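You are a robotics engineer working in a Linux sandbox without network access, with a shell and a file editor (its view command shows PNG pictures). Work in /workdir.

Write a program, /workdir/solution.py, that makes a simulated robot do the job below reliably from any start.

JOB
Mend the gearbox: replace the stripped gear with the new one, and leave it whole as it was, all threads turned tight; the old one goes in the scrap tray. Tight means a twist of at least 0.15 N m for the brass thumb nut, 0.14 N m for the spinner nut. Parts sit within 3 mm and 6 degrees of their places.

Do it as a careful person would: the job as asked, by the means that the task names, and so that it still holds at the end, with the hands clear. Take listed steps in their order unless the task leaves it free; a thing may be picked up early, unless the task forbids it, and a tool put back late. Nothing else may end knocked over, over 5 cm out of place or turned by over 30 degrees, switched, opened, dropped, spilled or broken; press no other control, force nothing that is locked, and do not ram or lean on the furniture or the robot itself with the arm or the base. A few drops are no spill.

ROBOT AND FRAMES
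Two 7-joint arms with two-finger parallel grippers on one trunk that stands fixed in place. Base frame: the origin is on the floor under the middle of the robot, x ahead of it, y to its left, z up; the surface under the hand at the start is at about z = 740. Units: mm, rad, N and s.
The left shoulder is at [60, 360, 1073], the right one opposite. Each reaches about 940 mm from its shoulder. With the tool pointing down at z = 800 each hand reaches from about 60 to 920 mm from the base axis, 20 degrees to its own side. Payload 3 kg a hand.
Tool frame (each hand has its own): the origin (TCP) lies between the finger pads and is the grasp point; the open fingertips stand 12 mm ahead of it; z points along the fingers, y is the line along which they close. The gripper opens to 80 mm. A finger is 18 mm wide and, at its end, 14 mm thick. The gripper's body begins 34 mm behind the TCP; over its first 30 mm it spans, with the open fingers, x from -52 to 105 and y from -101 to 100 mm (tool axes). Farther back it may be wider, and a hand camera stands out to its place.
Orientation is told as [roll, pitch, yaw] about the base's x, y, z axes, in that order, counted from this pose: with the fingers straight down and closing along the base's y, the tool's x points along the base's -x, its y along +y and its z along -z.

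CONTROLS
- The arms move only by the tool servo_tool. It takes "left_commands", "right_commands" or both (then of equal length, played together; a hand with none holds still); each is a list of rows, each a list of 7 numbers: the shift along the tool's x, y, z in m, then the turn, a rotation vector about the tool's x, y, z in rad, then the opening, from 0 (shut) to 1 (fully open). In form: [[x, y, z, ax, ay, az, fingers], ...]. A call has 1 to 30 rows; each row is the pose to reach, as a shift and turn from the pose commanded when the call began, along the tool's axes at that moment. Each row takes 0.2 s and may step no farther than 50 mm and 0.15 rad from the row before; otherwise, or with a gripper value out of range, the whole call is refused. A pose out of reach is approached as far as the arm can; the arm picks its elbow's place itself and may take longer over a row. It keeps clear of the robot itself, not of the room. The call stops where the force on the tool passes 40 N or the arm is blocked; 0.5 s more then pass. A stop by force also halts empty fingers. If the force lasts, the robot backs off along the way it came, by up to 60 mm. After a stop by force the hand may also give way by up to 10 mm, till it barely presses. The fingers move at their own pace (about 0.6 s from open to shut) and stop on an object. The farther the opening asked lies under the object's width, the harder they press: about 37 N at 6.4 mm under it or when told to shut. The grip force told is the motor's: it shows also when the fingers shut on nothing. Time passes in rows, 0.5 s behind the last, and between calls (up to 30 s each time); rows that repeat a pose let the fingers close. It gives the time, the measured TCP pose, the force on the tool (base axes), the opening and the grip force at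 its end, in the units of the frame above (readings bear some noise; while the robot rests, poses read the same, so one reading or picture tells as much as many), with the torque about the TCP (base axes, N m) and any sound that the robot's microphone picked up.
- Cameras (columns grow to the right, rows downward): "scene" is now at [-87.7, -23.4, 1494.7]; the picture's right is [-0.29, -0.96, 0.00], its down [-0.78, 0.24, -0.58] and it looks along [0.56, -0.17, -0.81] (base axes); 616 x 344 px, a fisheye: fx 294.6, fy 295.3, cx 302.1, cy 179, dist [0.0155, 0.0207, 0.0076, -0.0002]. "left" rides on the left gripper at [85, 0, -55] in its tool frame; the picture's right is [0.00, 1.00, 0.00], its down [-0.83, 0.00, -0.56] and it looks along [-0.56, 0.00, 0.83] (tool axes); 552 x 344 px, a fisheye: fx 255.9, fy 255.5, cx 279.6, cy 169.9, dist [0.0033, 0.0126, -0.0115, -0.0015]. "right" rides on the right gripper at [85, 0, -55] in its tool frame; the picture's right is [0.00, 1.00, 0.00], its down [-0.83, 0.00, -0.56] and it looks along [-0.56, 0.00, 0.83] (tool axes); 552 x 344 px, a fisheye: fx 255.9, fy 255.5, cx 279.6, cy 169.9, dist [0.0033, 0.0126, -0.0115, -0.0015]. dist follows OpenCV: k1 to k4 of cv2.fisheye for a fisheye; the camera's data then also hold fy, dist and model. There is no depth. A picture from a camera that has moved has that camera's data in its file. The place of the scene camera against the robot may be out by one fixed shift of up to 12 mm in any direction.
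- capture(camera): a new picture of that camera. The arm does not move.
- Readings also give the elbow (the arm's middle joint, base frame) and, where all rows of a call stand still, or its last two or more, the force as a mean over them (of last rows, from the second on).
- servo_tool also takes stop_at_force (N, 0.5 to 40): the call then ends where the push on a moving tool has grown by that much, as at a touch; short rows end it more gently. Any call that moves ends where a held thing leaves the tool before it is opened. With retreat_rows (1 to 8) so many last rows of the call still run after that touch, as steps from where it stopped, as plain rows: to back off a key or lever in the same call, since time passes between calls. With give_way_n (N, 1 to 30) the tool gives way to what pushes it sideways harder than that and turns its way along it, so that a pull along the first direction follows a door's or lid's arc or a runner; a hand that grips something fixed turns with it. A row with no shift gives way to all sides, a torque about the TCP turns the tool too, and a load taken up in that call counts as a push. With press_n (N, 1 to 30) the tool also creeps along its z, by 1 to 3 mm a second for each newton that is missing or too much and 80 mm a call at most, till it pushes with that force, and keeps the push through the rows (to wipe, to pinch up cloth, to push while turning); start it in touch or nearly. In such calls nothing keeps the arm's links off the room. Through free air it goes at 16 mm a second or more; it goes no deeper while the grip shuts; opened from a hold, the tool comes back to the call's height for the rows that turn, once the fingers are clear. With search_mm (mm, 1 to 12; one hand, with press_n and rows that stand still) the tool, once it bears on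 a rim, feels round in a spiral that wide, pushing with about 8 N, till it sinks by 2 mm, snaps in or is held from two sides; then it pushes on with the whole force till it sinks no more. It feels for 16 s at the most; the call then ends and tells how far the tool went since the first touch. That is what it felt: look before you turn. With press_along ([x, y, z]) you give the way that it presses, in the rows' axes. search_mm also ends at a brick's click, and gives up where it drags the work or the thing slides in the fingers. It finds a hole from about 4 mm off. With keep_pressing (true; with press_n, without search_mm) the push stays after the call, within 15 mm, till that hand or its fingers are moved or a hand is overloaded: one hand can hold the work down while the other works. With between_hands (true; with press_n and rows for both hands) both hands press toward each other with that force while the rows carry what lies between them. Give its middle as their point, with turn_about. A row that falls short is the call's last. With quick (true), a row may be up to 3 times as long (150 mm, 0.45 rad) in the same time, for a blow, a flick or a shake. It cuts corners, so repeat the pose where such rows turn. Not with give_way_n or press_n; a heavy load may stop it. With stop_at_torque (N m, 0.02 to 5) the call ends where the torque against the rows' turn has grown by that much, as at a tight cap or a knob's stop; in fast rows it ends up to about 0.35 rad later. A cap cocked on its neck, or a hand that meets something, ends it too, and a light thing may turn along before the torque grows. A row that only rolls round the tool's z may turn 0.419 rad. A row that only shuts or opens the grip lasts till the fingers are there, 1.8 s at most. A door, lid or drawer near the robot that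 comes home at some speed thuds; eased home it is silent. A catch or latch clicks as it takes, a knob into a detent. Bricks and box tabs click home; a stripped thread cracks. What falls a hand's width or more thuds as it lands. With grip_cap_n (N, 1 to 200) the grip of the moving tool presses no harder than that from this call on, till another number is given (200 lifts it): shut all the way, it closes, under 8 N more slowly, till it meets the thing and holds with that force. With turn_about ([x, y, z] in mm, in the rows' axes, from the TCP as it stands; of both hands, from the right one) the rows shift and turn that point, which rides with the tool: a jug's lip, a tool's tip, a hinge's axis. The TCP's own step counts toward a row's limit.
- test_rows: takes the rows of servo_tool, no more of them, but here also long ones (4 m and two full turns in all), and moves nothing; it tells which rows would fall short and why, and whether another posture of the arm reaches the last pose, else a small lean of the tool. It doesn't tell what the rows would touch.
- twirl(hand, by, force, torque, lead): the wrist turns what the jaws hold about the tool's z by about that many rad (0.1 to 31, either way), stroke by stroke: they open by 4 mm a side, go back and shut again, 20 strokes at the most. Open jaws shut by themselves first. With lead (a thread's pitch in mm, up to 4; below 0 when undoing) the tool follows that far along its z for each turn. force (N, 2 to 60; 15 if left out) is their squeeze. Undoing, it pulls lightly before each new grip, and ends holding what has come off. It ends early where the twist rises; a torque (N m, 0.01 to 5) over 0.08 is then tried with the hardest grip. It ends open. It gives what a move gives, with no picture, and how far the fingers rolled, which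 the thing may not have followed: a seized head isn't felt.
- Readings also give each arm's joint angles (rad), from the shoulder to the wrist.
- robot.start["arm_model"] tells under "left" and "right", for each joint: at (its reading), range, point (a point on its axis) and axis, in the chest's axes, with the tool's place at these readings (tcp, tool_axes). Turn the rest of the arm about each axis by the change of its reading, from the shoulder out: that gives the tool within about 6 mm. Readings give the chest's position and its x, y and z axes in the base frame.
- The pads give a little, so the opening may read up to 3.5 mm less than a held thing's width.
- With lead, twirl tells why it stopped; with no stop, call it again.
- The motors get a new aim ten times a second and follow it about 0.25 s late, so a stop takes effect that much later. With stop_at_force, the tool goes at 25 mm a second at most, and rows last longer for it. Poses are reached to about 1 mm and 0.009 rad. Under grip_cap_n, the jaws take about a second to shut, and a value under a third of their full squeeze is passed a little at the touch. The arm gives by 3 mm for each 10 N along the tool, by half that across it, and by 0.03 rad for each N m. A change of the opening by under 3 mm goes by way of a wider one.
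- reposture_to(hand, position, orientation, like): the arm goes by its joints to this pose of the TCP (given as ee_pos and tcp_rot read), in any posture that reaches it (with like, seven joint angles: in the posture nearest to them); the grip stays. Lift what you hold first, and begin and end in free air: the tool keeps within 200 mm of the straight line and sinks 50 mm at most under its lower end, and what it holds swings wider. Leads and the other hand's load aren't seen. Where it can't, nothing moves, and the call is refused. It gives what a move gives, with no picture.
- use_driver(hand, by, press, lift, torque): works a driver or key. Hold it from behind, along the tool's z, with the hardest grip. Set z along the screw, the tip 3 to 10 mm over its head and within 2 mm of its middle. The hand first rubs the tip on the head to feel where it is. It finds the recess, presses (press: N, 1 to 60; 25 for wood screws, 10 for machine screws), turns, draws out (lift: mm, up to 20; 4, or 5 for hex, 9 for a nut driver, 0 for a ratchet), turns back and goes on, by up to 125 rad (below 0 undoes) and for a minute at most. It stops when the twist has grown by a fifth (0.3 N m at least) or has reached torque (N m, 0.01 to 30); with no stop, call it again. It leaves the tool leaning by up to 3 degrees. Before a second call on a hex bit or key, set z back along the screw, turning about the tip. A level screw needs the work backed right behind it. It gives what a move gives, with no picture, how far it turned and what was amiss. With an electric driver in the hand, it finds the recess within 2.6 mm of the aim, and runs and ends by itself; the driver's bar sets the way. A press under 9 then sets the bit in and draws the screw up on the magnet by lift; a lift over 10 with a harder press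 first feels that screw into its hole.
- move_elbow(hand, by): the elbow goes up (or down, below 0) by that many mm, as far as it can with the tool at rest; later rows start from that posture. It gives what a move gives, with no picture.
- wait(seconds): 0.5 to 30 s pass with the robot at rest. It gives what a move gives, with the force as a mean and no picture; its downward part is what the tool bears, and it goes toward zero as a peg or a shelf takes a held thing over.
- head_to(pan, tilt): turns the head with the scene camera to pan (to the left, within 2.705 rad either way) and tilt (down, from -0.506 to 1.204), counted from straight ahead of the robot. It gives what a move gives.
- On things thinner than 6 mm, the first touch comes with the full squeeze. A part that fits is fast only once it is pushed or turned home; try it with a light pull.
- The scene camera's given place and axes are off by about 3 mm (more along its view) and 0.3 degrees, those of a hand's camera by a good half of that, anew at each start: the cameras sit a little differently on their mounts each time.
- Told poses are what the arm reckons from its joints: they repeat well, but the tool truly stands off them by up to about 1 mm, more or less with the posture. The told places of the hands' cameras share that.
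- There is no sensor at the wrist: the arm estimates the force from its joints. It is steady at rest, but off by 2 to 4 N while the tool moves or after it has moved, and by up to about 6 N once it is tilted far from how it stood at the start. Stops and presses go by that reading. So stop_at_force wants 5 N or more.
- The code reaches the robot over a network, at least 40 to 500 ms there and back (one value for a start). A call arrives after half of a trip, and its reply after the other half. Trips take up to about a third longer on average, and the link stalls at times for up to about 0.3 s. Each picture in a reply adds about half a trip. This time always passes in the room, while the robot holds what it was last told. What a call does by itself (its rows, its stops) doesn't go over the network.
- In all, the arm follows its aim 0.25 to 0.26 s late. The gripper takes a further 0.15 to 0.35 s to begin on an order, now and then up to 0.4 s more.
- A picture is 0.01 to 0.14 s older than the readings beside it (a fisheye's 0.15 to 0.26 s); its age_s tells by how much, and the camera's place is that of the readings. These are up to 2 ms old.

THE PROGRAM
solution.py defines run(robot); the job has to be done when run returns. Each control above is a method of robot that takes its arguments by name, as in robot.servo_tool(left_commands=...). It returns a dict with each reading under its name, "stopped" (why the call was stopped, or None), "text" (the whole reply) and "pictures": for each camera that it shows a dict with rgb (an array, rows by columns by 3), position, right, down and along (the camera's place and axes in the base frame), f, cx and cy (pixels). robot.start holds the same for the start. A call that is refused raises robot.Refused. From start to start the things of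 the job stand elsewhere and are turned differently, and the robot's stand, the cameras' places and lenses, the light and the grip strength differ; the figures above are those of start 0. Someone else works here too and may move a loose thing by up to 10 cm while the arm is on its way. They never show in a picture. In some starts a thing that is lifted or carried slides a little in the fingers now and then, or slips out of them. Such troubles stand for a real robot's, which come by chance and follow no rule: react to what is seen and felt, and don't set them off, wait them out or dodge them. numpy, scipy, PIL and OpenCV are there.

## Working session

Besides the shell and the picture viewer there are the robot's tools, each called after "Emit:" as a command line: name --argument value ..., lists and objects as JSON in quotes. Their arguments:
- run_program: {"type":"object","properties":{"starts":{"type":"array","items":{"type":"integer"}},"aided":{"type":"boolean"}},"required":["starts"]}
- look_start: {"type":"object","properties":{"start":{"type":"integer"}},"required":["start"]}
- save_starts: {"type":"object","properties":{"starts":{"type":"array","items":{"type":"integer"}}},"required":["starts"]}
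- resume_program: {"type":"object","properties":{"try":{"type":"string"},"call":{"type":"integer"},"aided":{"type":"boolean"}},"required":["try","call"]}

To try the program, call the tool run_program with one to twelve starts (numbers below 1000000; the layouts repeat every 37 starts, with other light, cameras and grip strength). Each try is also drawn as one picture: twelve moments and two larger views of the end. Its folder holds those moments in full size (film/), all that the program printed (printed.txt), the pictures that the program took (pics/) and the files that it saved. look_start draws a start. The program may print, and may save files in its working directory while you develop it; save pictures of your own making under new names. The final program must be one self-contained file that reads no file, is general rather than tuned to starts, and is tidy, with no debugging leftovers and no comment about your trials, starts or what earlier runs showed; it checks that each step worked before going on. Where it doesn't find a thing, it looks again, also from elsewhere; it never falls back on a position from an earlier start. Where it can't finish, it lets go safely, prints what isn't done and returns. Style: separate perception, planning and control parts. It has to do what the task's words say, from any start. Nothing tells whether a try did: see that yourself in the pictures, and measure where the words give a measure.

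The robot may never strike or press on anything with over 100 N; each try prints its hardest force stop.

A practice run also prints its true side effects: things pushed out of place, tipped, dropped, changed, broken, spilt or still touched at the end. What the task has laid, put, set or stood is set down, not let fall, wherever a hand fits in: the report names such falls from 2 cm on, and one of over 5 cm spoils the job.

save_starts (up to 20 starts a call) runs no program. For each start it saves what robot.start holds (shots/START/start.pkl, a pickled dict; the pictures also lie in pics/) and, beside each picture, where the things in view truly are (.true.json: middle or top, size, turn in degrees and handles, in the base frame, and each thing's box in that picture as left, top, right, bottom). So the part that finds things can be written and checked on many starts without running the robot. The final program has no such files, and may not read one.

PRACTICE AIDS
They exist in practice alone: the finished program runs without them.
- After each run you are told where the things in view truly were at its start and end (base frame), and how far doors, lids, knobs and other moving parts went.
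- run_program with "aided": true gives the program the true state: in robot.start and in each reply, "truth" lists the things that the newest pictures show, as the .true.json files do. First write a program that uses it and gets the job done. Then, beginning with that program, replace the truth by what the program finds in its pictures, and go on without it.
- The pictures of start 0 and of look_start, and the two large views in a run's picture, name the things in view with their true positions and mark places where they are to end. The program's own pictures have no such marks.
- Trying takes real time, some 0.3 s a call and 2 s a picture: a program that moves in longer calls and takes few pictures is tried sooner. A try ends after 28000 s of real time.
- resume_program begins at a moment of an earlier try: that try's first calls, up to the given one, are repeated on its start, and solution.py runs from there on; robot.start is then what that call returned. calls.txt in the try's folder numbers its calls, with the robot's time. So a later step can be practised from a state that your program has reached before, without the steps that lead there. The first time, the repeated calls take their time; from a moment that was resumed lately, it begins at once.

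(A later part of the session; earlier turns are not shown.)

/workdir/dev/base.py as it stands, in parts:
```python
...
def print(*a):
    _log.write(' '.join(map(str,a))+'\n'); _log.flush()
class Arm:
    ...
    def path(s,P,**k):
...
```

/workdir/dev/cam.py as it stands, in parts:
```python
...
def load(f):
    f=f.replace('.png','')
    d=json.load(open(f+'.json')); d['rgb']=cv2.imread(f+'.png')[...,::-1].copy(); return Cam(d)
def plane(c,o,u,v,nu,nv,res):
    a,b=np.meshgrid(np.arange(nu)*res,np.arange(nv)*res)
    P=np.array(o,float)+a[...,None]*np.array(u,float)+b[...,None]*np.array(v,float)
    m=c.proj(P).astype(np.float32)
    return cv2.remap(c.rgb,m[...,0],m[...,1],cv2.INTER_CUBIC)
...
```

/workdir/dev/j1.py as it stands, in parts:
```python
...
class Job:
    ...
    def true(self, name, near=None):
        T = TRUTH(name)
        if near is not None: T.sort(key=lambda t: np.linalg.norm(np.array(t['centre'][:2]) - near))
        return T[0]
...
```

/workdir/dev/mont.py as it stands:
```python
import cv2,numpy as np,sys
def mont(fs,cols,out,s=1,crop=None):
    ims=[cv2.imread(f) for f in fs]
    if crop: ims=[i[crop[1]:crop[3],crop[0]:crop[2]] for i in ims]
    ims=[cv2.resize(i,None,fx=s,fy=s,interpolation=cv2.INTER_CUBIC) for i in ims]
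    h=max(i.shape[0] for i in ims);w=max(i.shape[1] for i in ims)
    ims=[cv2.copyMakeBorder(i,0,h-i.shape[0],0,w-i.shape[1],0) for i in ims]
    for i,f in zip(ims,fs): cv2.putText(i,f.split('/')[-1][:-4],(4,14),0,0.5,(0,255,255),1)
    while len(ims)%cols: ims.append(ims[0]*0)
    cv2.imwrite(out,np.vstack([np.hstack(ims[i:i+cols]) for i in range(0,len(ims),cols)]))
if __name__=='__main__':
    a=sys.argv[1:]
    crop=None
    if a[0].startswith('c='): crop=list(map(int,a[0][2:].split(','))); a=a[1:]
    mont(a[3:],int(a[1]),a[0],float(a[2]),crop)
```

```bash
cd /workdir; cat > dev/short.py <<'E'
import sys,re
# short.py log from to : compact view of a log
f=sys.argv[1]; a=float(sys.argv[2]); b=float(sys.argv[3]); pat=sys.argv[4] if len(sys.argv)>4 else ''
for l in open(f):
    try: t=float(l.split()[0])
    except Exception: print(l.rstrip()[:200]); continue
    if a<=t<=b and re.search(pat,l):
        l=re.sub(r' +',' ',l.strip()); l=re.sub(r'\[(-?0\.\d+), (-?0\.\d+), (-?\d\.\d+)\] F',r'y\3 F',l); l=re.sub(r' Tz \S+','',l); l=re.sub(r'j3 \S+ j7 \S+','',l); l=re.sub(r"\{'stopped': 'stopped in row \d+ \(\w+ hand\): (.{0,30}).*",r'STOP \1',l)
        l=re.sub(r'(\.\d\d)\d+',r'\1',l); l=l.replace('<<module>','').replace('<mend','')
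        print(l[:200])
E
python3 dev/short.py runs/013_start5/log.txt 393 430 | grep -v capture; python3 dev/short.py runs/013_start5/log.txt 546 590 | grep -v capture
```

```text
394.6 #186 move<slide_on l [749.2 99.6 925.2] y-0.00 F [-0.6, 0.3, -2.2] w 25.5 g0 
398.6 #188 move<travel<take l [744.5 355.6 899.6] y-1.57 F [-1.9, 0.9, -0.6] w 55.5 g0 
400.5 #189 move<travel<take l [744.2 355.5 828.4] y-1.56 F [-0.9, 1.5, -0.6] w 55.5 g0 
401.7 #191 move<take l [744. 330.4 813.5] y-1.57 F [-0.3, 1.5, -0.9] w 55.5 g0 
403.0 #192 move<take l [744.2 331.2 769. ] y-1.56 F [-1.9, 0.4, 0.9] w 55.5 g0 
404.7 #193 set_opening<take l [744. 331.2 768.5] y-1.56 F [-2.8, 0.5, 1.5] w 39.6 g40  {gear gua [-2. 33.8 -7.5] y-90 t0}
406.7 #195 move<travel<slide_on l [743.6 331.1 899.2] y-1.57 F [-0.7, 0.7, -1.4] w 35.1 g39  {gear gua [ 0.4 32.9 -8.2] y-90 t0}
408.8 #196 move<travel<slide_on l [749.6 65.7 900. ] y-1.56 F [-1.0, 0.7, -0.5] w 35.1 g39  {gear gua [ 0.4 33.3 -12. ] y-90 t4}
409.8 #197 move<travel<slide_on l [749.3 66. 874. ] y-1.56 F [-2.0, 0.9, -1.5] w 35.1 g39  {gear gua [ -0.3 33. -11. ] y-90 t4}
411.6 #199 feel_down<slide_on l [750.1 66.2 869.5] y-1.56 F [-2.2, 0.2, -0.4] w 35.1 g38  {gear gua [ -0.1 32.8 -11.5] y-90 t4} STOP the force on the tool changed 
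412.4 #200 move<feel_down<slide_on l [749.2 65.9 868.6] y-1.56 F [-2.3, 0.7, -0.5] w 35.1 g39  {gear gua [ -0.2 33.1 -11.6] y-90 t4}
413.2 #201 move<aim_at_rest<feel_down l [749.3 65.8 868.6] y-1.56 F [-2.5, 0.7, -0.8] w 35.1 g39  {gear gua [ -0.3 33.2 -11.6] y-90 t4}
416.8 #202 feel_down<slide_on l [749.8 66.4 840.7] y-1.56 F [-1.7, 2.9, -0.4] w 35.1 g39  {new gear [ 0.2 32.6 -9.7] y-23 t0} {gear gua [ 0.2 33.6 -10.7] y-90 t3} STOP the force on the tool changed 
417.6 #203 move<feel_down<slide_on l [749.5 66.4 840.4] y-1.56 F [-1.6, 2.3, 2.8] w 35.1 g38  {new gear [ 0.5 32.6 -9.4] y-23 t0} {gear gua [ 0.5 33.6 -10.4] y-90 t3}
418.5 #204 move<aim_at_rest<feel_down l [749.5 66.5 840.8] y-1.57 F [-1.9, 2.9, 0.7] w 35.1 g39  {new gear [ 0.5 32.5 -9.8] y-23 t0} {gear gua [ 0.5 33.5 -10.8] y-90 t4}
418.5 slide guard 5.5
419.5 #206 move<slide_on l [749.6 66.7 841.5] y-1.57 F [-1.3, 2.6, -2.4] w 35.1 g39  {new gear [ 0.4 32.3 -10.5] y-23 t0} {gear gua [ 0.4 33.3 -11.5] y-90 t4}
420.3 #207 move<slide_on l [750.4 66.9 841.8] y-1.56 F [-2.0, 2.2, -1.8] w 35.1 g39  {new gear [ -0.4 32.1 -10.8] y-23 t0} {gear gua [ -0.4 33.1 -10.8] y-90 t4}
422.1 #208 feel_down<slide_on l [750.5 66.2 837.4] y-1.57 F [-0.8, 1.4, -1.1] w 35.1 g39  {new gear [-0.5 32.8 -6.4] y-23 t0} {gear gua [ 0.5 32.8 -9.4] y-90 t2} STOP the force on the tool changed 
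422.9 #209 move<feel_down<slide_on l [750.8 66.2 836.9] y-1.56 F [-2.5, 3.4, 0.8] w 35.1 g39  {new gear [-0.8 32.8 -5.9] y-23 t0} {gear gua [ 0.2 32.8 -9.9] y-90 t1}
423.7 #210 move<aim_at_rest<feel_down l [750.8 66.2 837. ] y-1.56 F [-2.4, 2.9, -0.5] w 35.1 g39  {new gear [-0.8 32.8 -6. ] y-23 t0} {gear gua [ 0.2 32.8 -10. ] y-90 t1}
423.7 slide guard 1.70
424.8 #212 move<slide_on l [750.6 66.3 837.8] y-1.56 F [-1.4, 2.8, -3.4] w 35.1 g40  {new gear [-0.6 32.7 -6.8] y-23 t0} {gear gua [ 0.4 32.7 -9.8] y-90 t2}
425.7 #213 move<slide_on l [749.5 66.3 838.8] y-1.57 F [-0.9, 1.0, -2.6] w 35.1 g39  {new gear [ 0.5 32.7 -7.8] y-23 t0} {gear gua [ 0.5 32.7 -9.8] y-90 t2}
426.9 #214 feel_down<slide_on l [749.8 65.9 835.5] y-1.56 F [-2.0, 1.6, 4.8] w 35.1 g39  {new gear [ 0.2 33.1 -4.5] y-23 t0} {gear gua [ 0.2 33.1 -8.5] y-90 t1}
426.9 slide guard 0.20
428.7 #216 set_opening<slide_on l [749.7 65.9 835.3] y-1.56 F [-1.4, 0.4, 0.3] w 46.2 g0 
547.0 #257 move<screw_on l [749.9 155.2 930.3] y-1.07 F [-1.7, 0.7, -3.0] w 34.8 g0 
549.2 #258 move<screw_on l [724.9 155.9 929.6] y0.00 F [-1.2, 1.2, -0.7] w 34.8 g0 
551.8 #260 move<travel<take l [614.7 303.9 905.8] y0.00 F [-1.8, 1.6, -0.4] w 42.5 g0 
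553.8 #261 move<travel<take l [614.7 304.8 825.2] y0.00 F [-1.9, 0.3, 0.1] w 42.5 g0 
555.5 #263 move<take l [636.9 306.1 809.5] y0.00 F [-1.4, 0.9, 0.1] w 42.5 g0 
556.8 #264 move<take l [636.2 305.6 764.2] y0.00 F [-0.8, 2.1, -1.0] w 42.5 g0 
558.5 #265 set_opening<centre<take l [636.2 305.7 764.3] y0.00 F [-1.0, 2.2, -0.9] w 21.5 g39  {nut [ 0.8 0.3 -8.3] y-76 t0}
561.7 #266 regrip<centre<take l [637.4 305.9 764. ] y-1.57 F [-1.6, 0.0, -0.3] w 21.5 g39  {nut [-0.4 0.1 -8. ] y-76 t0}
564.2 #268 move<travel<screw_on l [636.5 305.4 915.5] y-1.57 F [-1.6, 1.7, -1.9] w 21.5 g39  {nut [-0.5 0.6 -8.5] y-76 t0}
567.2 #269 move<travel<screw_on l [750.8 43.1 914.5] y-0.00 F [-1.4, 2.2, -1.0] w 21.5 g39  {nut [ 0.2 0.9 -11.5] y14 t0}
568.3 #270 move<travel<screw_on l [749.8 43.1 862.3] y-0.00 F [-1.6, -0.1, 0.3] w 21.5 g39  {nut [ 0.2 0.9 -11.3] y14 t0}
569.7 #272 move<screw_on l [750.1 43.4 861.5] y1.06 F [-1.5, 1.6, -1.1] w 21.5 g39  {nut [ -0.1 0.6 -11.5] y75 t0}
571.8 #273 feel_down<screw_on l [749.9 43.6 853.4] y1.07 F [-1.9, 2.2, -0.3] w 21.5 g39  {nut [ 0.1 0.4 -11.4] y76 t0} STOP the force on the tool changed 
572.6 #274 move<feel_down<screw_on l [749.9 43.6 853.4] y1.07 F [-3.2, 2.9, 3.2] w 21.5 g39  {nut [ 0.1 0.4 -11.4] y76 t0}
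573.5 #275 move<aim_at_rest<feel_down l [749.9 43.6 853.4] y1.07 F [-1.6, 2.2, -0.3] w 21.5 g38  {nut [ 0.1 0.4 -11.4] y76 t0}
573.5 contact 8.39
574.3 #276 move<screw_on l [749.9 43.6 853.4] y1.07 F [-2.0, 2.5, 2.1] w 21.5 g40  {nut [ 0.1 0.4 -11.4] y76 t0}
577.2 #277 move<screw_on l [749.7 43.6 853. ] y2.85 F [-2.0, 2.0, 2.1] w 21.5 g39  {nut [ 0.3 0.4 -12. ] y178 t0}
578.0 #278 move<screw_on l [749.7 43.6 853. ] y2.85 F [0.1, 0.0, -5.7] w 21.5 g39  {nut [ 0.3 0.4 -12. ] y178 t0}
578.0 start -0.39 pull 0.0
583.1 #279 regrip<screw_on l [749.9 43.6 853.5] y1.07 F [-2.0, 1.6, -0.9] w 21.8 g39  {nut [ 0.1 0.4 -12.5] y178 t0}
585.9 #280 move<screw_on l [749.7 43.6 853. ] y2.85 F [-2.8, 2.1, -1.8] w 21.8 g39  {nut [ 0.3 0.4 -12. ] y-80 t0}
585.9 sink -0.5 [([750.0, 44.0, 841.0], -80.0)]
```

```bash
cd /workdir; python3 - <<'E'
import re,numpy as np
for s in (0,1,3,5):
    prev={}
    for l in open(f'runs/013_start{s}/log.txt'):
        if 'capture' in l or '#' not in l: continue
        cur={}
        for m in re.finditer(r'\{(\S+(?: \S+)?) +\[([^\]]*)\] y(\S+) t(\S+)\}',l):
            cur[m[1].strip()]=(np.array(m[2].split(),float),float(m[3]),float(m[4]))
        if 'travel' in l or 'lift_off' in l:
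            for k in cur:
                if k in prev and (np.abs(cur[k][0]-prev[k][0]).max()>1.7 or abs(cur[k][2]-prev[k][2])>1): print(s,l.split()[0:3],k,prev[k],cur[k])
        prev=cur
E
python3 - <<'E'
import json
for s in (0,1,3,5):
    last=None
    for l in open(f'/workdir/runs/013_start{s}/meta.jsonl'):
        m=json.loads(l)
        for t in m.get('truth',[]):
            if 'drive parts' in t['name'] and 'centre' in t:
                v=(t['centre'],t['yaw'])
                if v!=last: print(s,m['n'],m['time'],m['by'][:3],v)
                last=v
E
```

```text
3 ['402.5', '#195', 'move<travel<slide_on'] gear gua (array([-1. , 34.4, -6.8]), -90.0, 0.0) (array([-0.9, 34.6, -8.6]), -89.0, 0.0)
5 ['319.6', '#132', 'move<travel<put'] nut (array([-0.2,  1. , -7. ]), -77.0, 0.0) (array([  0. ,   1.1, -10.3]), -76.0, 0.0)
5 ['406.7', '#195', 'move<travel<slide_on'] gear gua (array([-2. , 33.8, -7.5]), -90.0, 0.0) (array([ 0.4, 32.9, -8.2]), -90.0, 0.0)
5 ['408.8', '#196', 'move<travel<slide_on'] gear gua (array([ 0.4, 32.9, -8.2]), -90.0, 0.0) (array([  0.4,  33.3, -12. ]), -90.0, 4.0)
5 ['567.2', '#269', 'move<travel<screw_on'] nut (array([-0.5,  0.6, -8.5]), -76.0, 0.0) (array([  0.2,   0.9, -11.5]), 14.0, 0.0)
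0 2 1.2 ['snap', 'mend', '<module>'] ([730.0, 365.0, 752.0], -90.0)
0 52 113.1 ['snap', 'lift_off', 'mend'] ([730.0, 364.0, 752.0], -90.0)
0 143 331.4 ['snap', 'lift_off', 'mend'] ([731.0, 364.0, 752.0], -90.0)
0 199 405.4 ['snap', 'take', 'mend'] ([730.0, 364.0, 752.0], -90.0)
1 2 1.8 ['snap', 'mend', '<module>'] ([730.0, 515.0, 752.0], -90.0)
1 194 427.0 ['snap', 'take', 'mend'] ([729.0, 515.0, 752.0], -90.0)
1 198 432.4 ['snap', 'slide_on', 'mend'] ([728.0, 515.0, 752.0], -90.0)
1 296 696.9 ['snap', 'take', 'mend'] ([730.0, 515.0, 752.0], -90.0)
3 2 1.2 ['snap', 'mend', '<module>'] ([730.0, 365.0, 752.0], -90.0)
3 194 400.5 ['snap', 'take', 'mend'] ([729.0, 365.0, 752.0], -90.0)
3 291 650.4 ['snap', 'take', 'mend'] ([728.0, 365.0, 752.0], -90.0)
5 2 1.6 ['snap', 'mend', '<module>'] ([730.0, 365.0, 752.0], -90.0)
5 194 404.7 ['snap', 'take', 'mend'] ([729.0, 365.0, 752.0], -90.0)
5 198 409.8 ['snap', 'slide_on', 'mend'] ([726.0, 365.0, 752.0], -90.0)
```

```bash
cd /workdir; ls runs/013_start0/pics | grep png | tr '\n' ' '; python3 - <<'E'
import json
for l in open('/workdir/runs/013_start0/meta.jsonl'):
    m=json.loads(l); print(m['n'],m['by'][1],[round(v) for v in m[m['camera']+'_ee_pos']],round(m[m['camera']+'_tcp_rot'][2],1),round(m[m['camera']+'_gripper_width']),end=' | ')
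print(json.dumps(m['truth'][:3]))
E
f=$(ls runs/013_start0/pics/*.png | grep -v '/000'); python3 dev/mont.py v/a.png 3 1 $(echo "$f" | head -12)
```

```text
000_left.png 000_right.png 000_scene.png 002_right.png 004_left.png 006_left.png 009_left.png 011_left.png 015_left.png 051_left.png 056_left.png 068_left.png 070_left.png 074_left.png 085_left.png 117_left.png 122_left.png 132_left.png 162_left.png 166_left.png 177_left.png 179_left.png 182_left.png 193_left.png 195_left.png 199_left.png 208_left.png 213_left.png 218_left.png 222_left.png 226_left.png 229_left.png 232_left.png 237_left.png 241_left.png 243_left.png 246_left.png 250_left.png 256_left.png 260_left.png 291_left.png 294_left.png 300_left.png 304_left.png 333_left.png 336_left.png 340_left.png 344_left.png 348_left.png 351_left.png 355_left.png 361_left.png 365_left.png 397_left.png 2 mend [520, -220, 1100] 0.0 80 | 4 mend [520, 200, 1100] 0.0 80 | 6 mend [639, 100, 951] 0.0 80 | 8 mend [710, 170, 961] -1.2 80 | 10 mend [710, 59, 960] 1.0 80 | 13 unscrew [725, 100, 933] 0.0 43 | 38 unscrew [750, 100, 900] 0.0 26 | 42 put [640, 365, 776] 0.0 26 | 52 lift_off [750, 100, 867] -1.6 17 | 54 lift_off [750, 100, 905] -1.6 17 | 57 put [690, 365, 775] -1.6 17 | 66 unscrew [725, 155, 900] -0.0 39 | 91 unscrew [750, 156, 865] 0.0 22 | 95 put [639, 426, 775] -1.6 22 | 104 unscrew [725, 44, 899] -0.0 39 | 129 unscrew [750, 44, 866] 0.0 22 | 133 put [640, 305, 776] -1.6 22 | 143 lift_off [750, 66, 835] -1.6 35 | 145 lift_off [750, 67, 900] -1.6 35 | 148 put [744, 332, 780] -1.6 35 | 158 lift_off [749, 100, 846] 0.0 16 | 160 lift_off [750, 101, 925] 0.0 16 | 163 put [600, 198, 789] 0.0 16 | 172 take [584, 88, 838] 0.0 35 | 177 take [609, 88, 778] -1.6 15 | 181 slide_on [750, 101, 920] -0.0 15 | 185 slide_on [750, 100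, 853] -0.0 15 | 189 slide_on [750, 100, 846] 0.1 15 | 192 slide_on [750, 100, 926] 0.1 26 | 195 take [744, 356, 829] -1.6 55 | 199 take [738, 331, 769] -1.6 35 | 203 slide_on [751, 66, 876] -1.6 35 | 205 slide_on [750, 67, 834] -1.6 35 | 208 slide_on [750, 67, 900] -1.6 46 | 212 take [615, 425, 825] -0.0 43 | 217 take [640, 427, 764] -1.6 22 | 221 screw_on [749, 156, 863] 0.0 22 | 249 screw_on [725, 156, 931] 0.0 35 | 252 take [615, 305, 824] 0.0 42 | 257 take [640, 306, 764] -1.6 22 | 261 screw_on [750, 43, 863] -0.0 22 | 287 screw_on [725, 44, 930] 0.0 35 | 290 take [690, 390, 822] -1.6 38 | 294 take [692, 364, 762] -1.5 17 | 298 slide_on [750, 100, 895] -1.6 17 | 302 slide_on [750, 99, 867] -1.6 17 | 305 slide_on [750, 100, 904] -1.6 28 | 309 take [616, 365, 823] 0.0 47 | 314 take [640, 366, 764] -1.6 26 | 318 screw_on [750, 99, 897] -0.0 26 | 348 screw_on [726, 100, 931] 0.0 40 | [{"name": "new gear", "centre": [750.0, 100.0, 831.0], "size": [58.0, 58.0, 46.0], "yaw": -109.0, "tilt": 0, "foot_top_z": [808.0, 854.0]}, {"name": "gear guard", "centre": [750.0, 100.0, 826.0], "size": [136.0, 36.0, 8.0], "yaw": -90.0, "tilt": 0, "foot_top_z": [822.0, 830.0]}, {"name": "slow flyer propeller", "centre": [750.0, 100.0, 859.0], "size": [200.0, 32.0, 10.0], "yaw": -90.0, "tilt": 0, "foot_top_z": [854.0, 864.0]}]
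```

View /workdir/v/a.png

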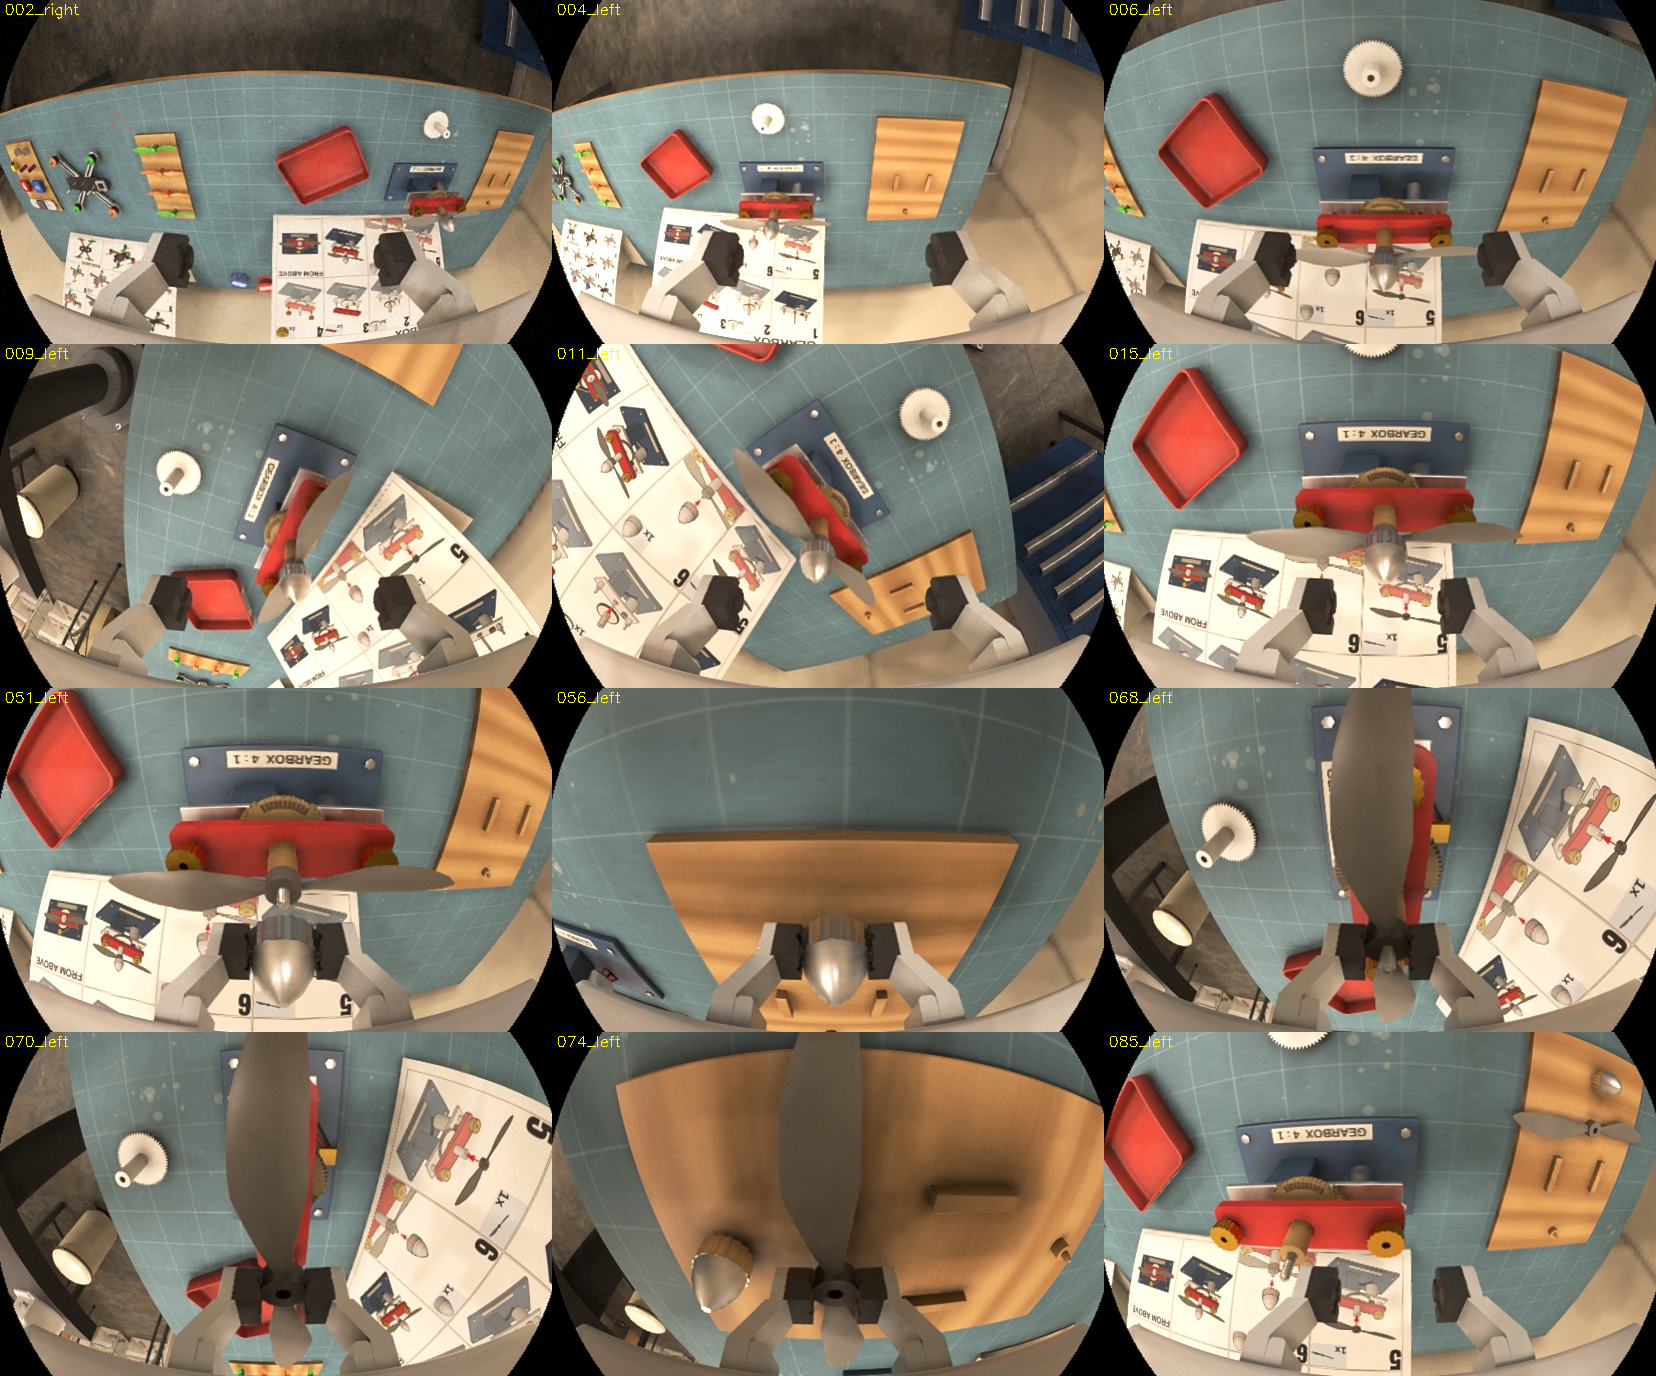

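```bash
cd /workdir; f=$(ls runs/013_start0/pics/*.png | grep -v '/000'); python3 dev/mont.py v/a.png 4 0.85 $(echo "$f" | sed -n '13,32p'); python3 dev/mont.py v/b.png 4 0.85 $(echo "$f" | sed -n '33,52p')
```

```text
(no output)
```

View /workdir/v/a.png

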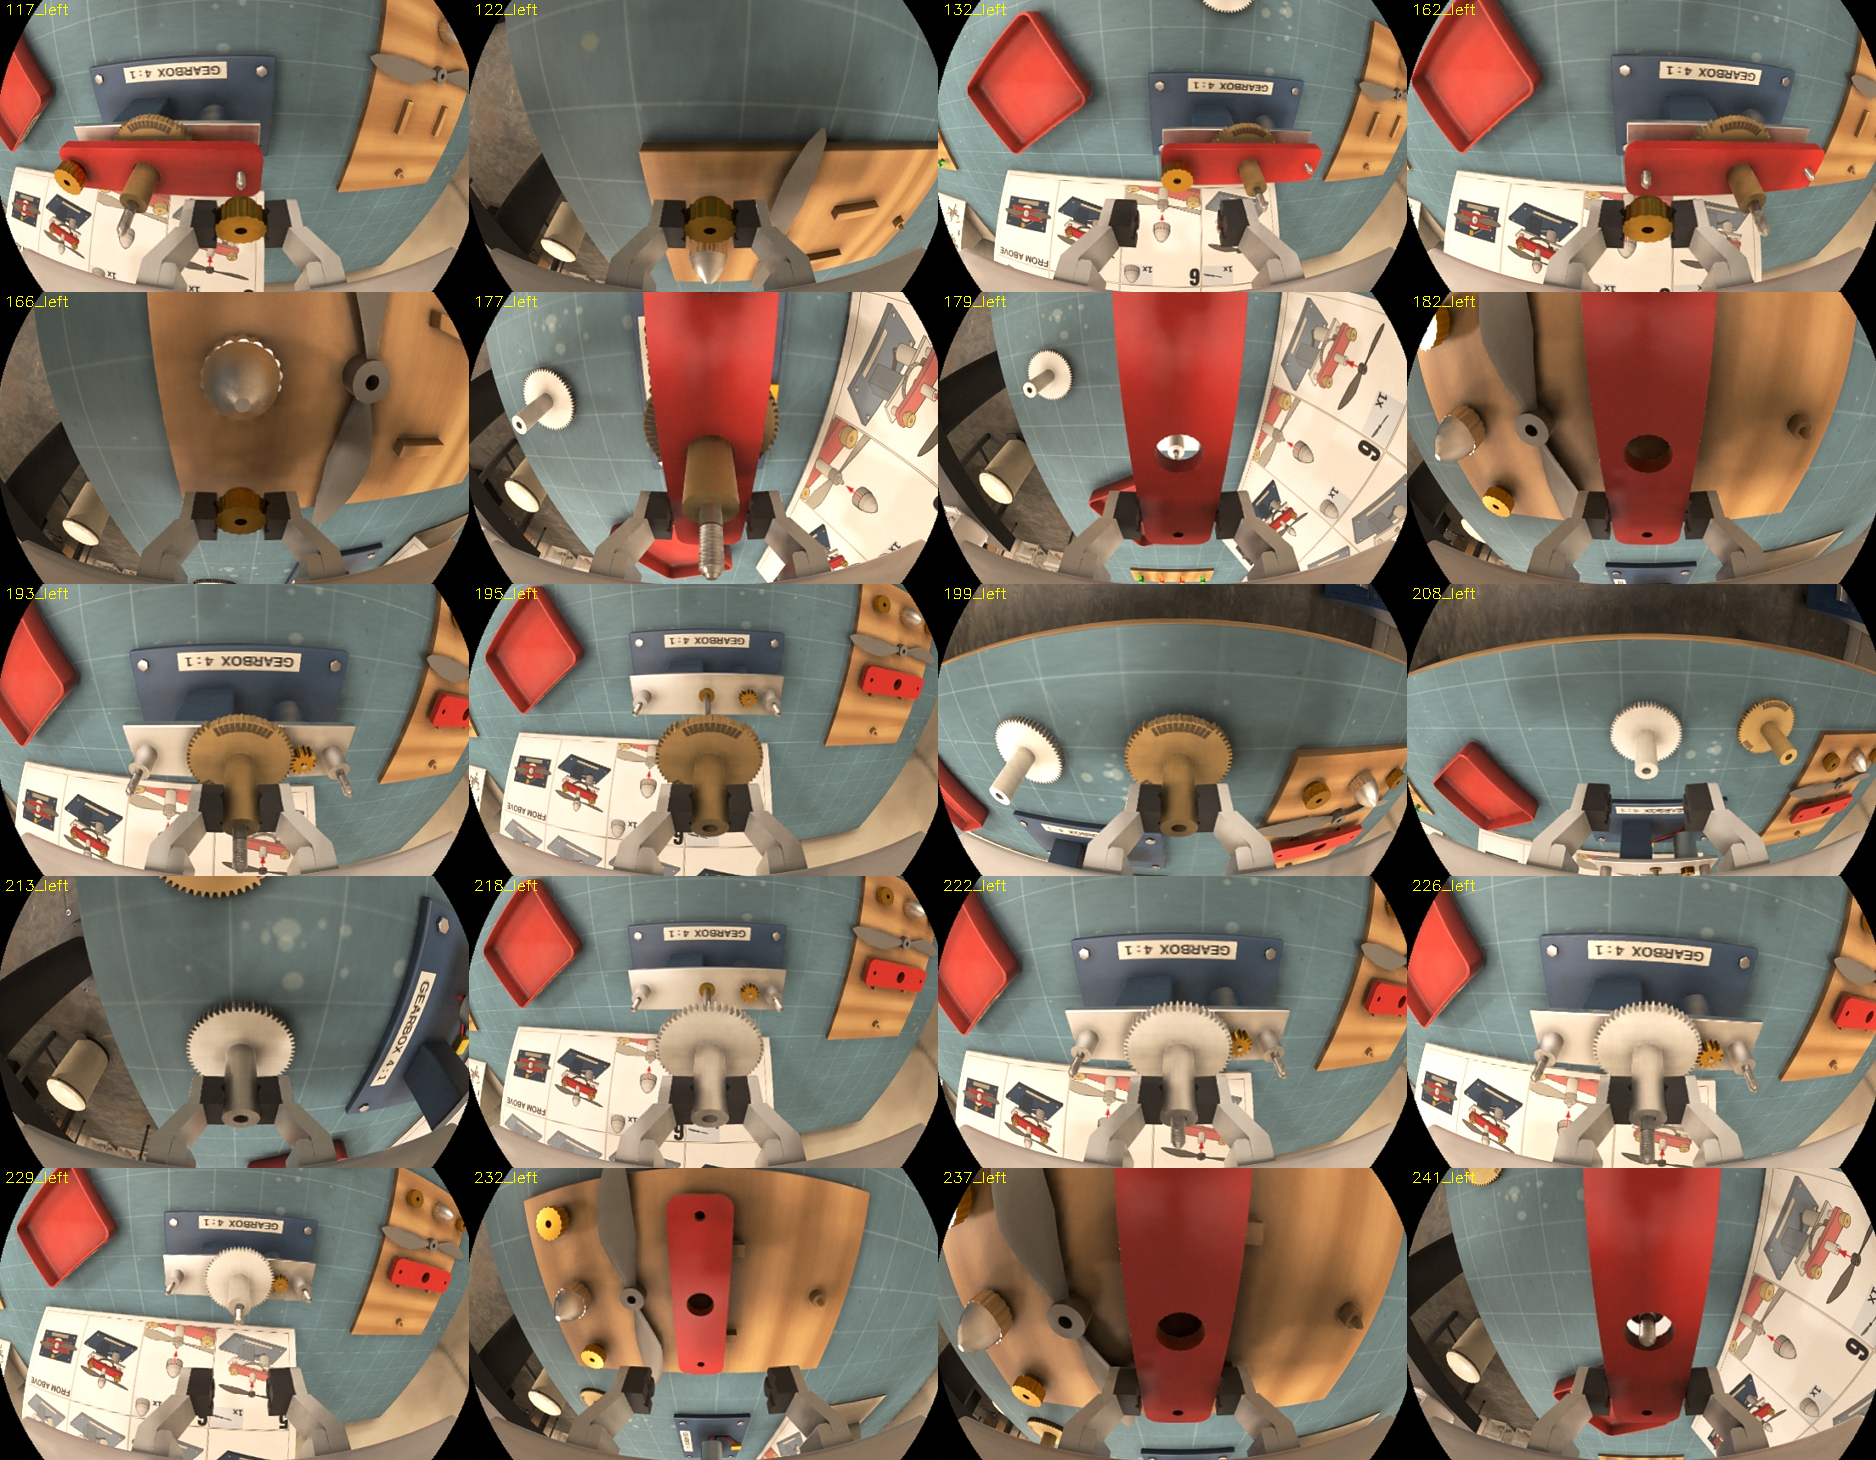

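View /workdir/v/b.png

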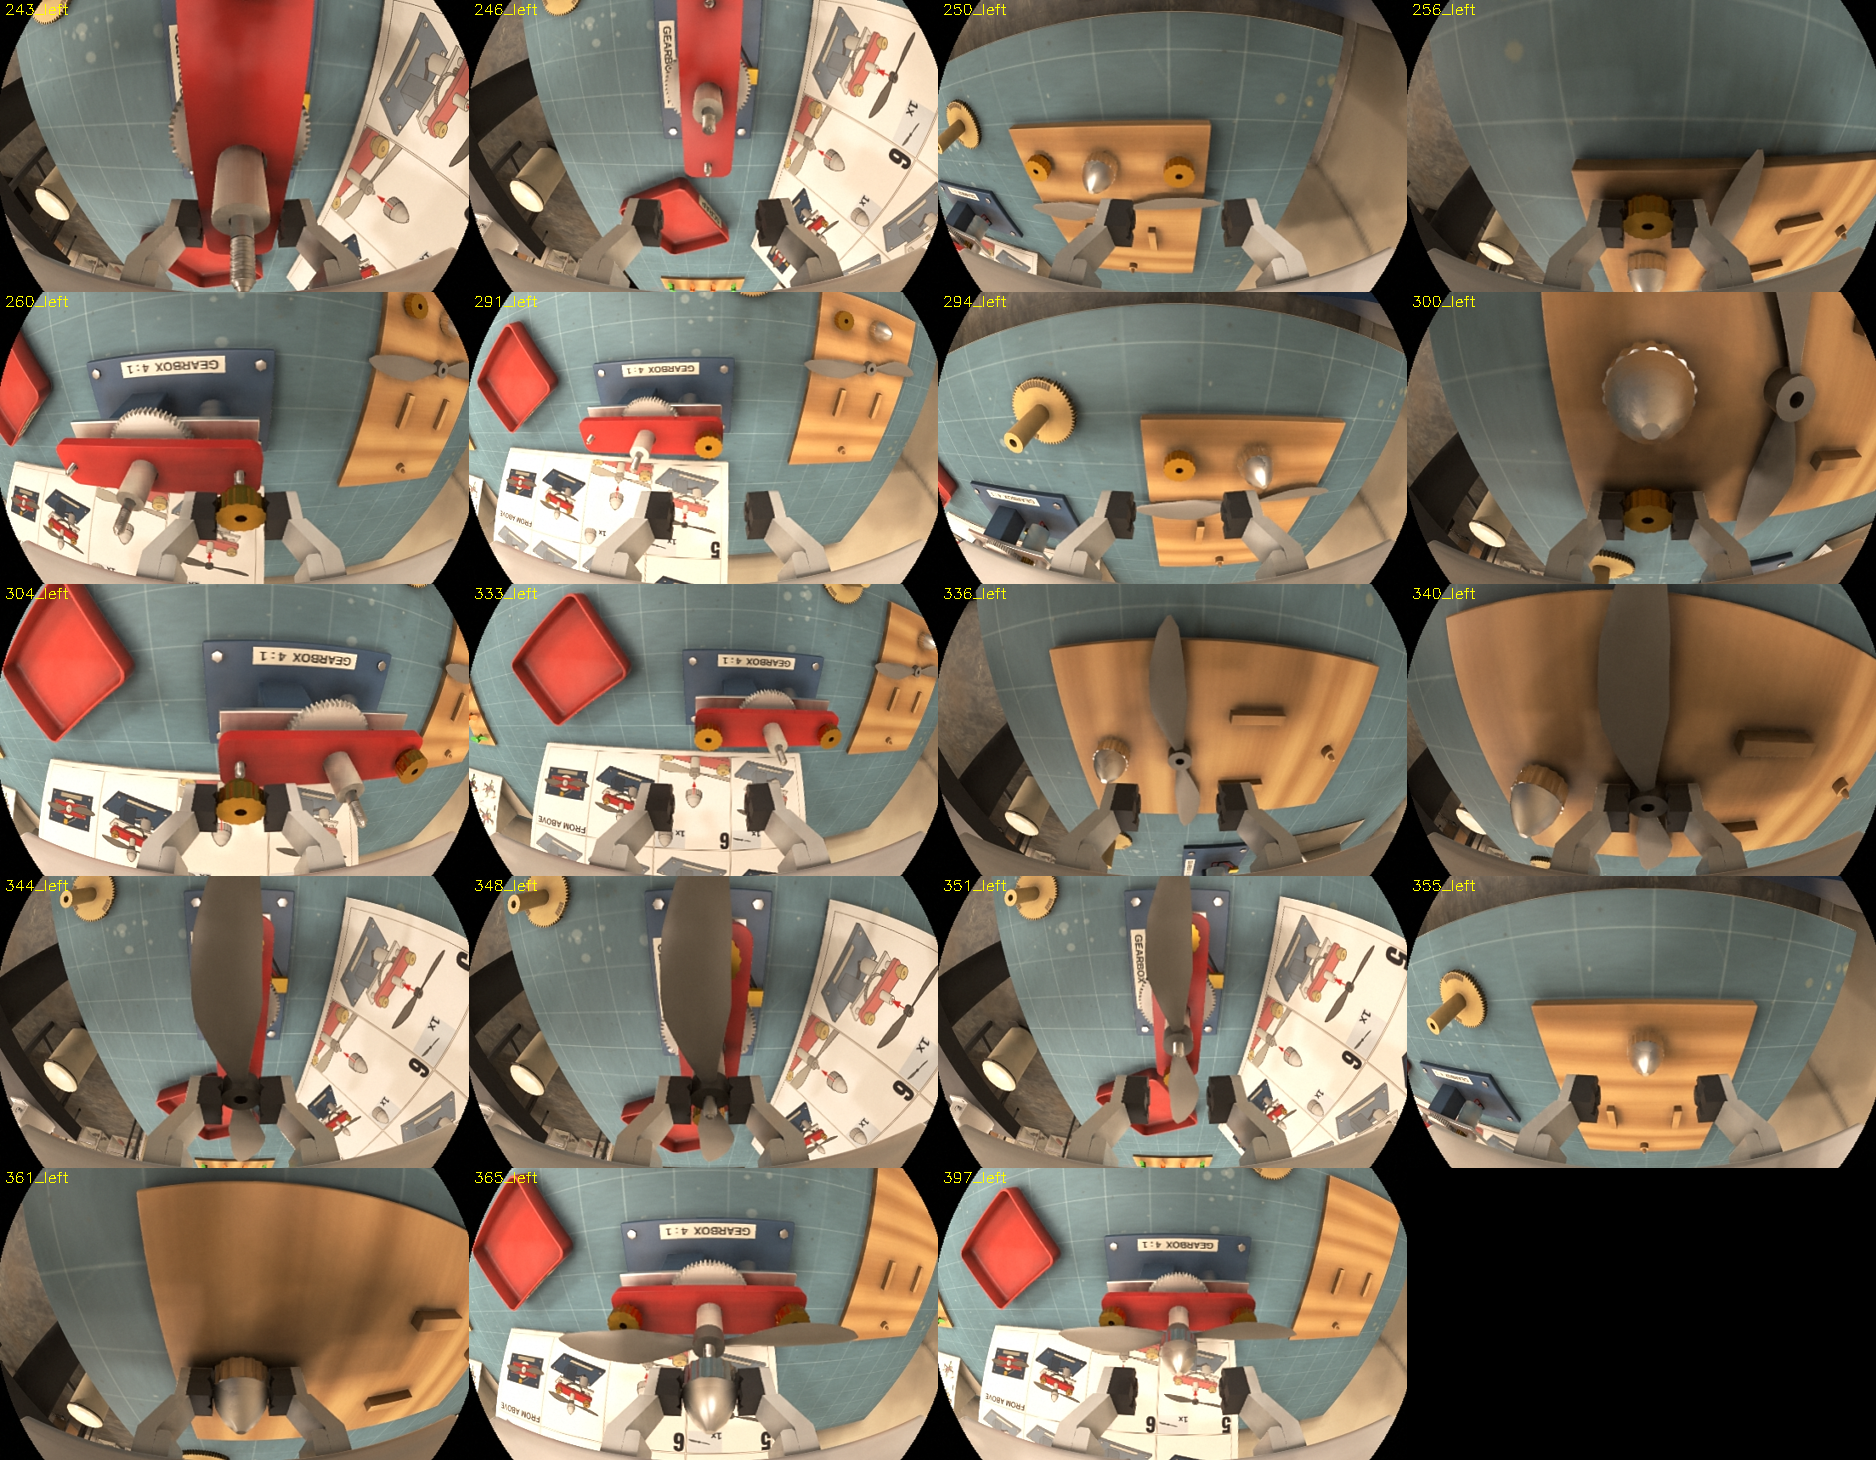

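```bash
cd /workdir; cat > dev/truth.py <<'E'
import json,glob,numpy as np
def truth(i):
    T={}
    for f in sorted(glob.glob(f'/workdir/shots/{i}/pics/*.true.json')):
        d=json.load(open(f)); d=d if isinstance(d,list) else d.get('things',d)
        for t in d:
            if 'centre' in t: T[(t['name'],tuple(t['centre']))]=t
    return list(T.values())
def named(T,n): return [t for t in T if n in t['name']]
E
python3 - <<'E'
import sys; sys.path.insert(0,'/workdir/dev')
from truth import *
print([(t['name'],t['size'],t['tilt']) for t in truth(8)])
for i in range(27):
    T=truth(i); f=lambda n:[(*map(int,t['centre'][:2]),int(t['yaw'])) for t in named(T,n)]
    print(i,'G',f('guard'),'N',f('new gear'),'T',f('scrap'),'B',f('drive parts'),'L',f('leaflet'))
E
```

```text
[('new gear', [58.0, 58.0, 46.0], 0), ('gear guard', [136.0, 36.0, 8.0], 0), ('slow flyer propeller', [200.0, 32.0, 10.0], 0), ('brass thumb nut', [23.0, 23.0, 14.0], 0), ('brass thumb nut', [23.0, 23.0, 14.0], 0), ('spinner nut', [27.0, 27.0, 32.0], 0), ('stripped gear', [58.0, 58.0, 46.0], 0), ('drive parts board', [170.0, 250.0, 24.0], 0), ('scrap tray', [150.0, 120.0, 28.0], 0)]
0 G [(750, 100, -90)] N [(609, 88, 159)] T [(703, -136, 118)] B [(730, 365, -90)] L []
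1 G [(750, 250, -90)] N [(672, 103, -45)] T [(810, -5, -90)] B [(730, 515, -90)] L []
2 G [(750, 300, -90)] N [(646, 245, 178)] T [] B [(730, 565, -90)] L []
3 G [(750, 100, -90)] N [(648, 177, -72)] T [(810, -155, -90)] B [(730, 365, -90)] L []
4 G [(750, 200, -90)] N [(686, -99, 107)] T [(810, -55, -90)] B [] L []
5 G [(750, 100, -90)] N [(618, 12, -116)] T [(810, -155, -90)] B [(730, 365, -90)] L []
6 G [(750, 150, -90)] N [(600, -20, 32)] T [] B [] L []
7 G [(750, 150, -90)] N [(626, 93, 25)] T [(810, -105, -90)] B [(730, 415, -90)] L []
8 G [(750, 150, -90)] N [(858, 82, 103)] T [(715, -86, 179)] B [(730, 415, -90)] L []
9 G [(750, 100, -90)] N [(638, 216, 152)] T [(746, -102, -166)] B [(730, 365, -90)] L []
10 G [(750, 250, -90)] N [(764, -35, -43)] T [(629, 121, 115)] B [] L []
11 G [(750, 200, -90)] N [(617, 183, -119)] T [(810, -55, -90)] B [] L []
12 G [(800, 100, -90)] N [(683, -158, -82)] T [] B [] L []
13 G [(800, 100, -90)] N [(653, 17, -85)] T [(704, -190, 174)] B [] L []
14 G [(750, 150, -90)] N [(651, -54, 32)] T [] B [] L []
15 G [(750, 250, -90)] N [(657, -3, 90)] T [] B [(730, 515, -90)] L []
16 G [(750, 100, -90)] N [(651, -37, 129)] T [] B [(730, 365, -90)] L []
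17 G [(800, 200, -90)] N [(644, 32, -27)] T [] B [] L []
18 G [(750, 150, -90)] N [(603, 35, -39)] T [(743, -49, -90)] B [(730, 415, -90)] L []
19 G [(750, 100, -90)] N [(673, 215, 135)] T [(810, -155, -90)] B [] L []
20 G [(750, 200, -90)] N [(617, -59, 23)] T [(810, -55, -90)] B [] L []
21 G [(750, 100, -90)] N [(686, -50, -157)] T [] B [(730, 365, -90)] L []
22 G [(750, 250, -90)] N [(639, 167, -61)] T [(810, -5, -90)] B [(730, 515, -90)] L []
23 G [(800, 200, -90)] N [(743, 18, 100)] T [(860, -55, -90)] B [] L []
24 G [(750, 200, -90)] N [(671, 82, -145)] T [] B [] L []
25 G [(750, 150, -90)] N [(620, -72, -164)] T [] B [(730, 415, -90)] L []
26 G [(800, 150, -90)] N [(686, 57, -175)] T [] B [] L []
```

```bash
cd /workdir; python3 - <<'E'
import sys; sys.path.insert(0,'/workdir/dev')
from cam import *
ims=[]
for i in range(27):
    best=None
    cs=[load(f'shots/{i}/pics/000_{h}.png') for h in ('left','right','scene')]
    c=cs[2]
    im=plane(c,[1150,750,740],[0,-1,0],[-1,0,0],300,175,4)[...,::-1].copy()
    cv2.putText(im,str(i),(4,14),0,0.5,(0,255,255),1); ims.append(im)
while len(ims)%6: ims.append(ims[0]*0)
cv2.imwrite('v/a.png',np.vstack([np.hstack(ims[i:i+6]) for i in range(0,len(ims),6)]))
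E
python3 dev/mont.py v/b.png 3 1.1 shots/8/pics/000_{left,right,scene}.png shots/23/pics/000_{left,right,scene}.png; grep -h -o '"name": "[^"]*"' shots/*/pics/*.true.json | sort | uniq -c
```

```text
    162 "name": "brass thumb nut"
     42 "name": "drive parts board"
     81 "name": "gear guard"
     81 "name": "new gear"
     27 "name": "propeller board"
    132 "name": "quad propeller"
    129 "name": "scrap tray"
     81 "name": "slow flyer propeller"
     81 "name": "spinner nut"
     81 "name": "stripped gear"
```

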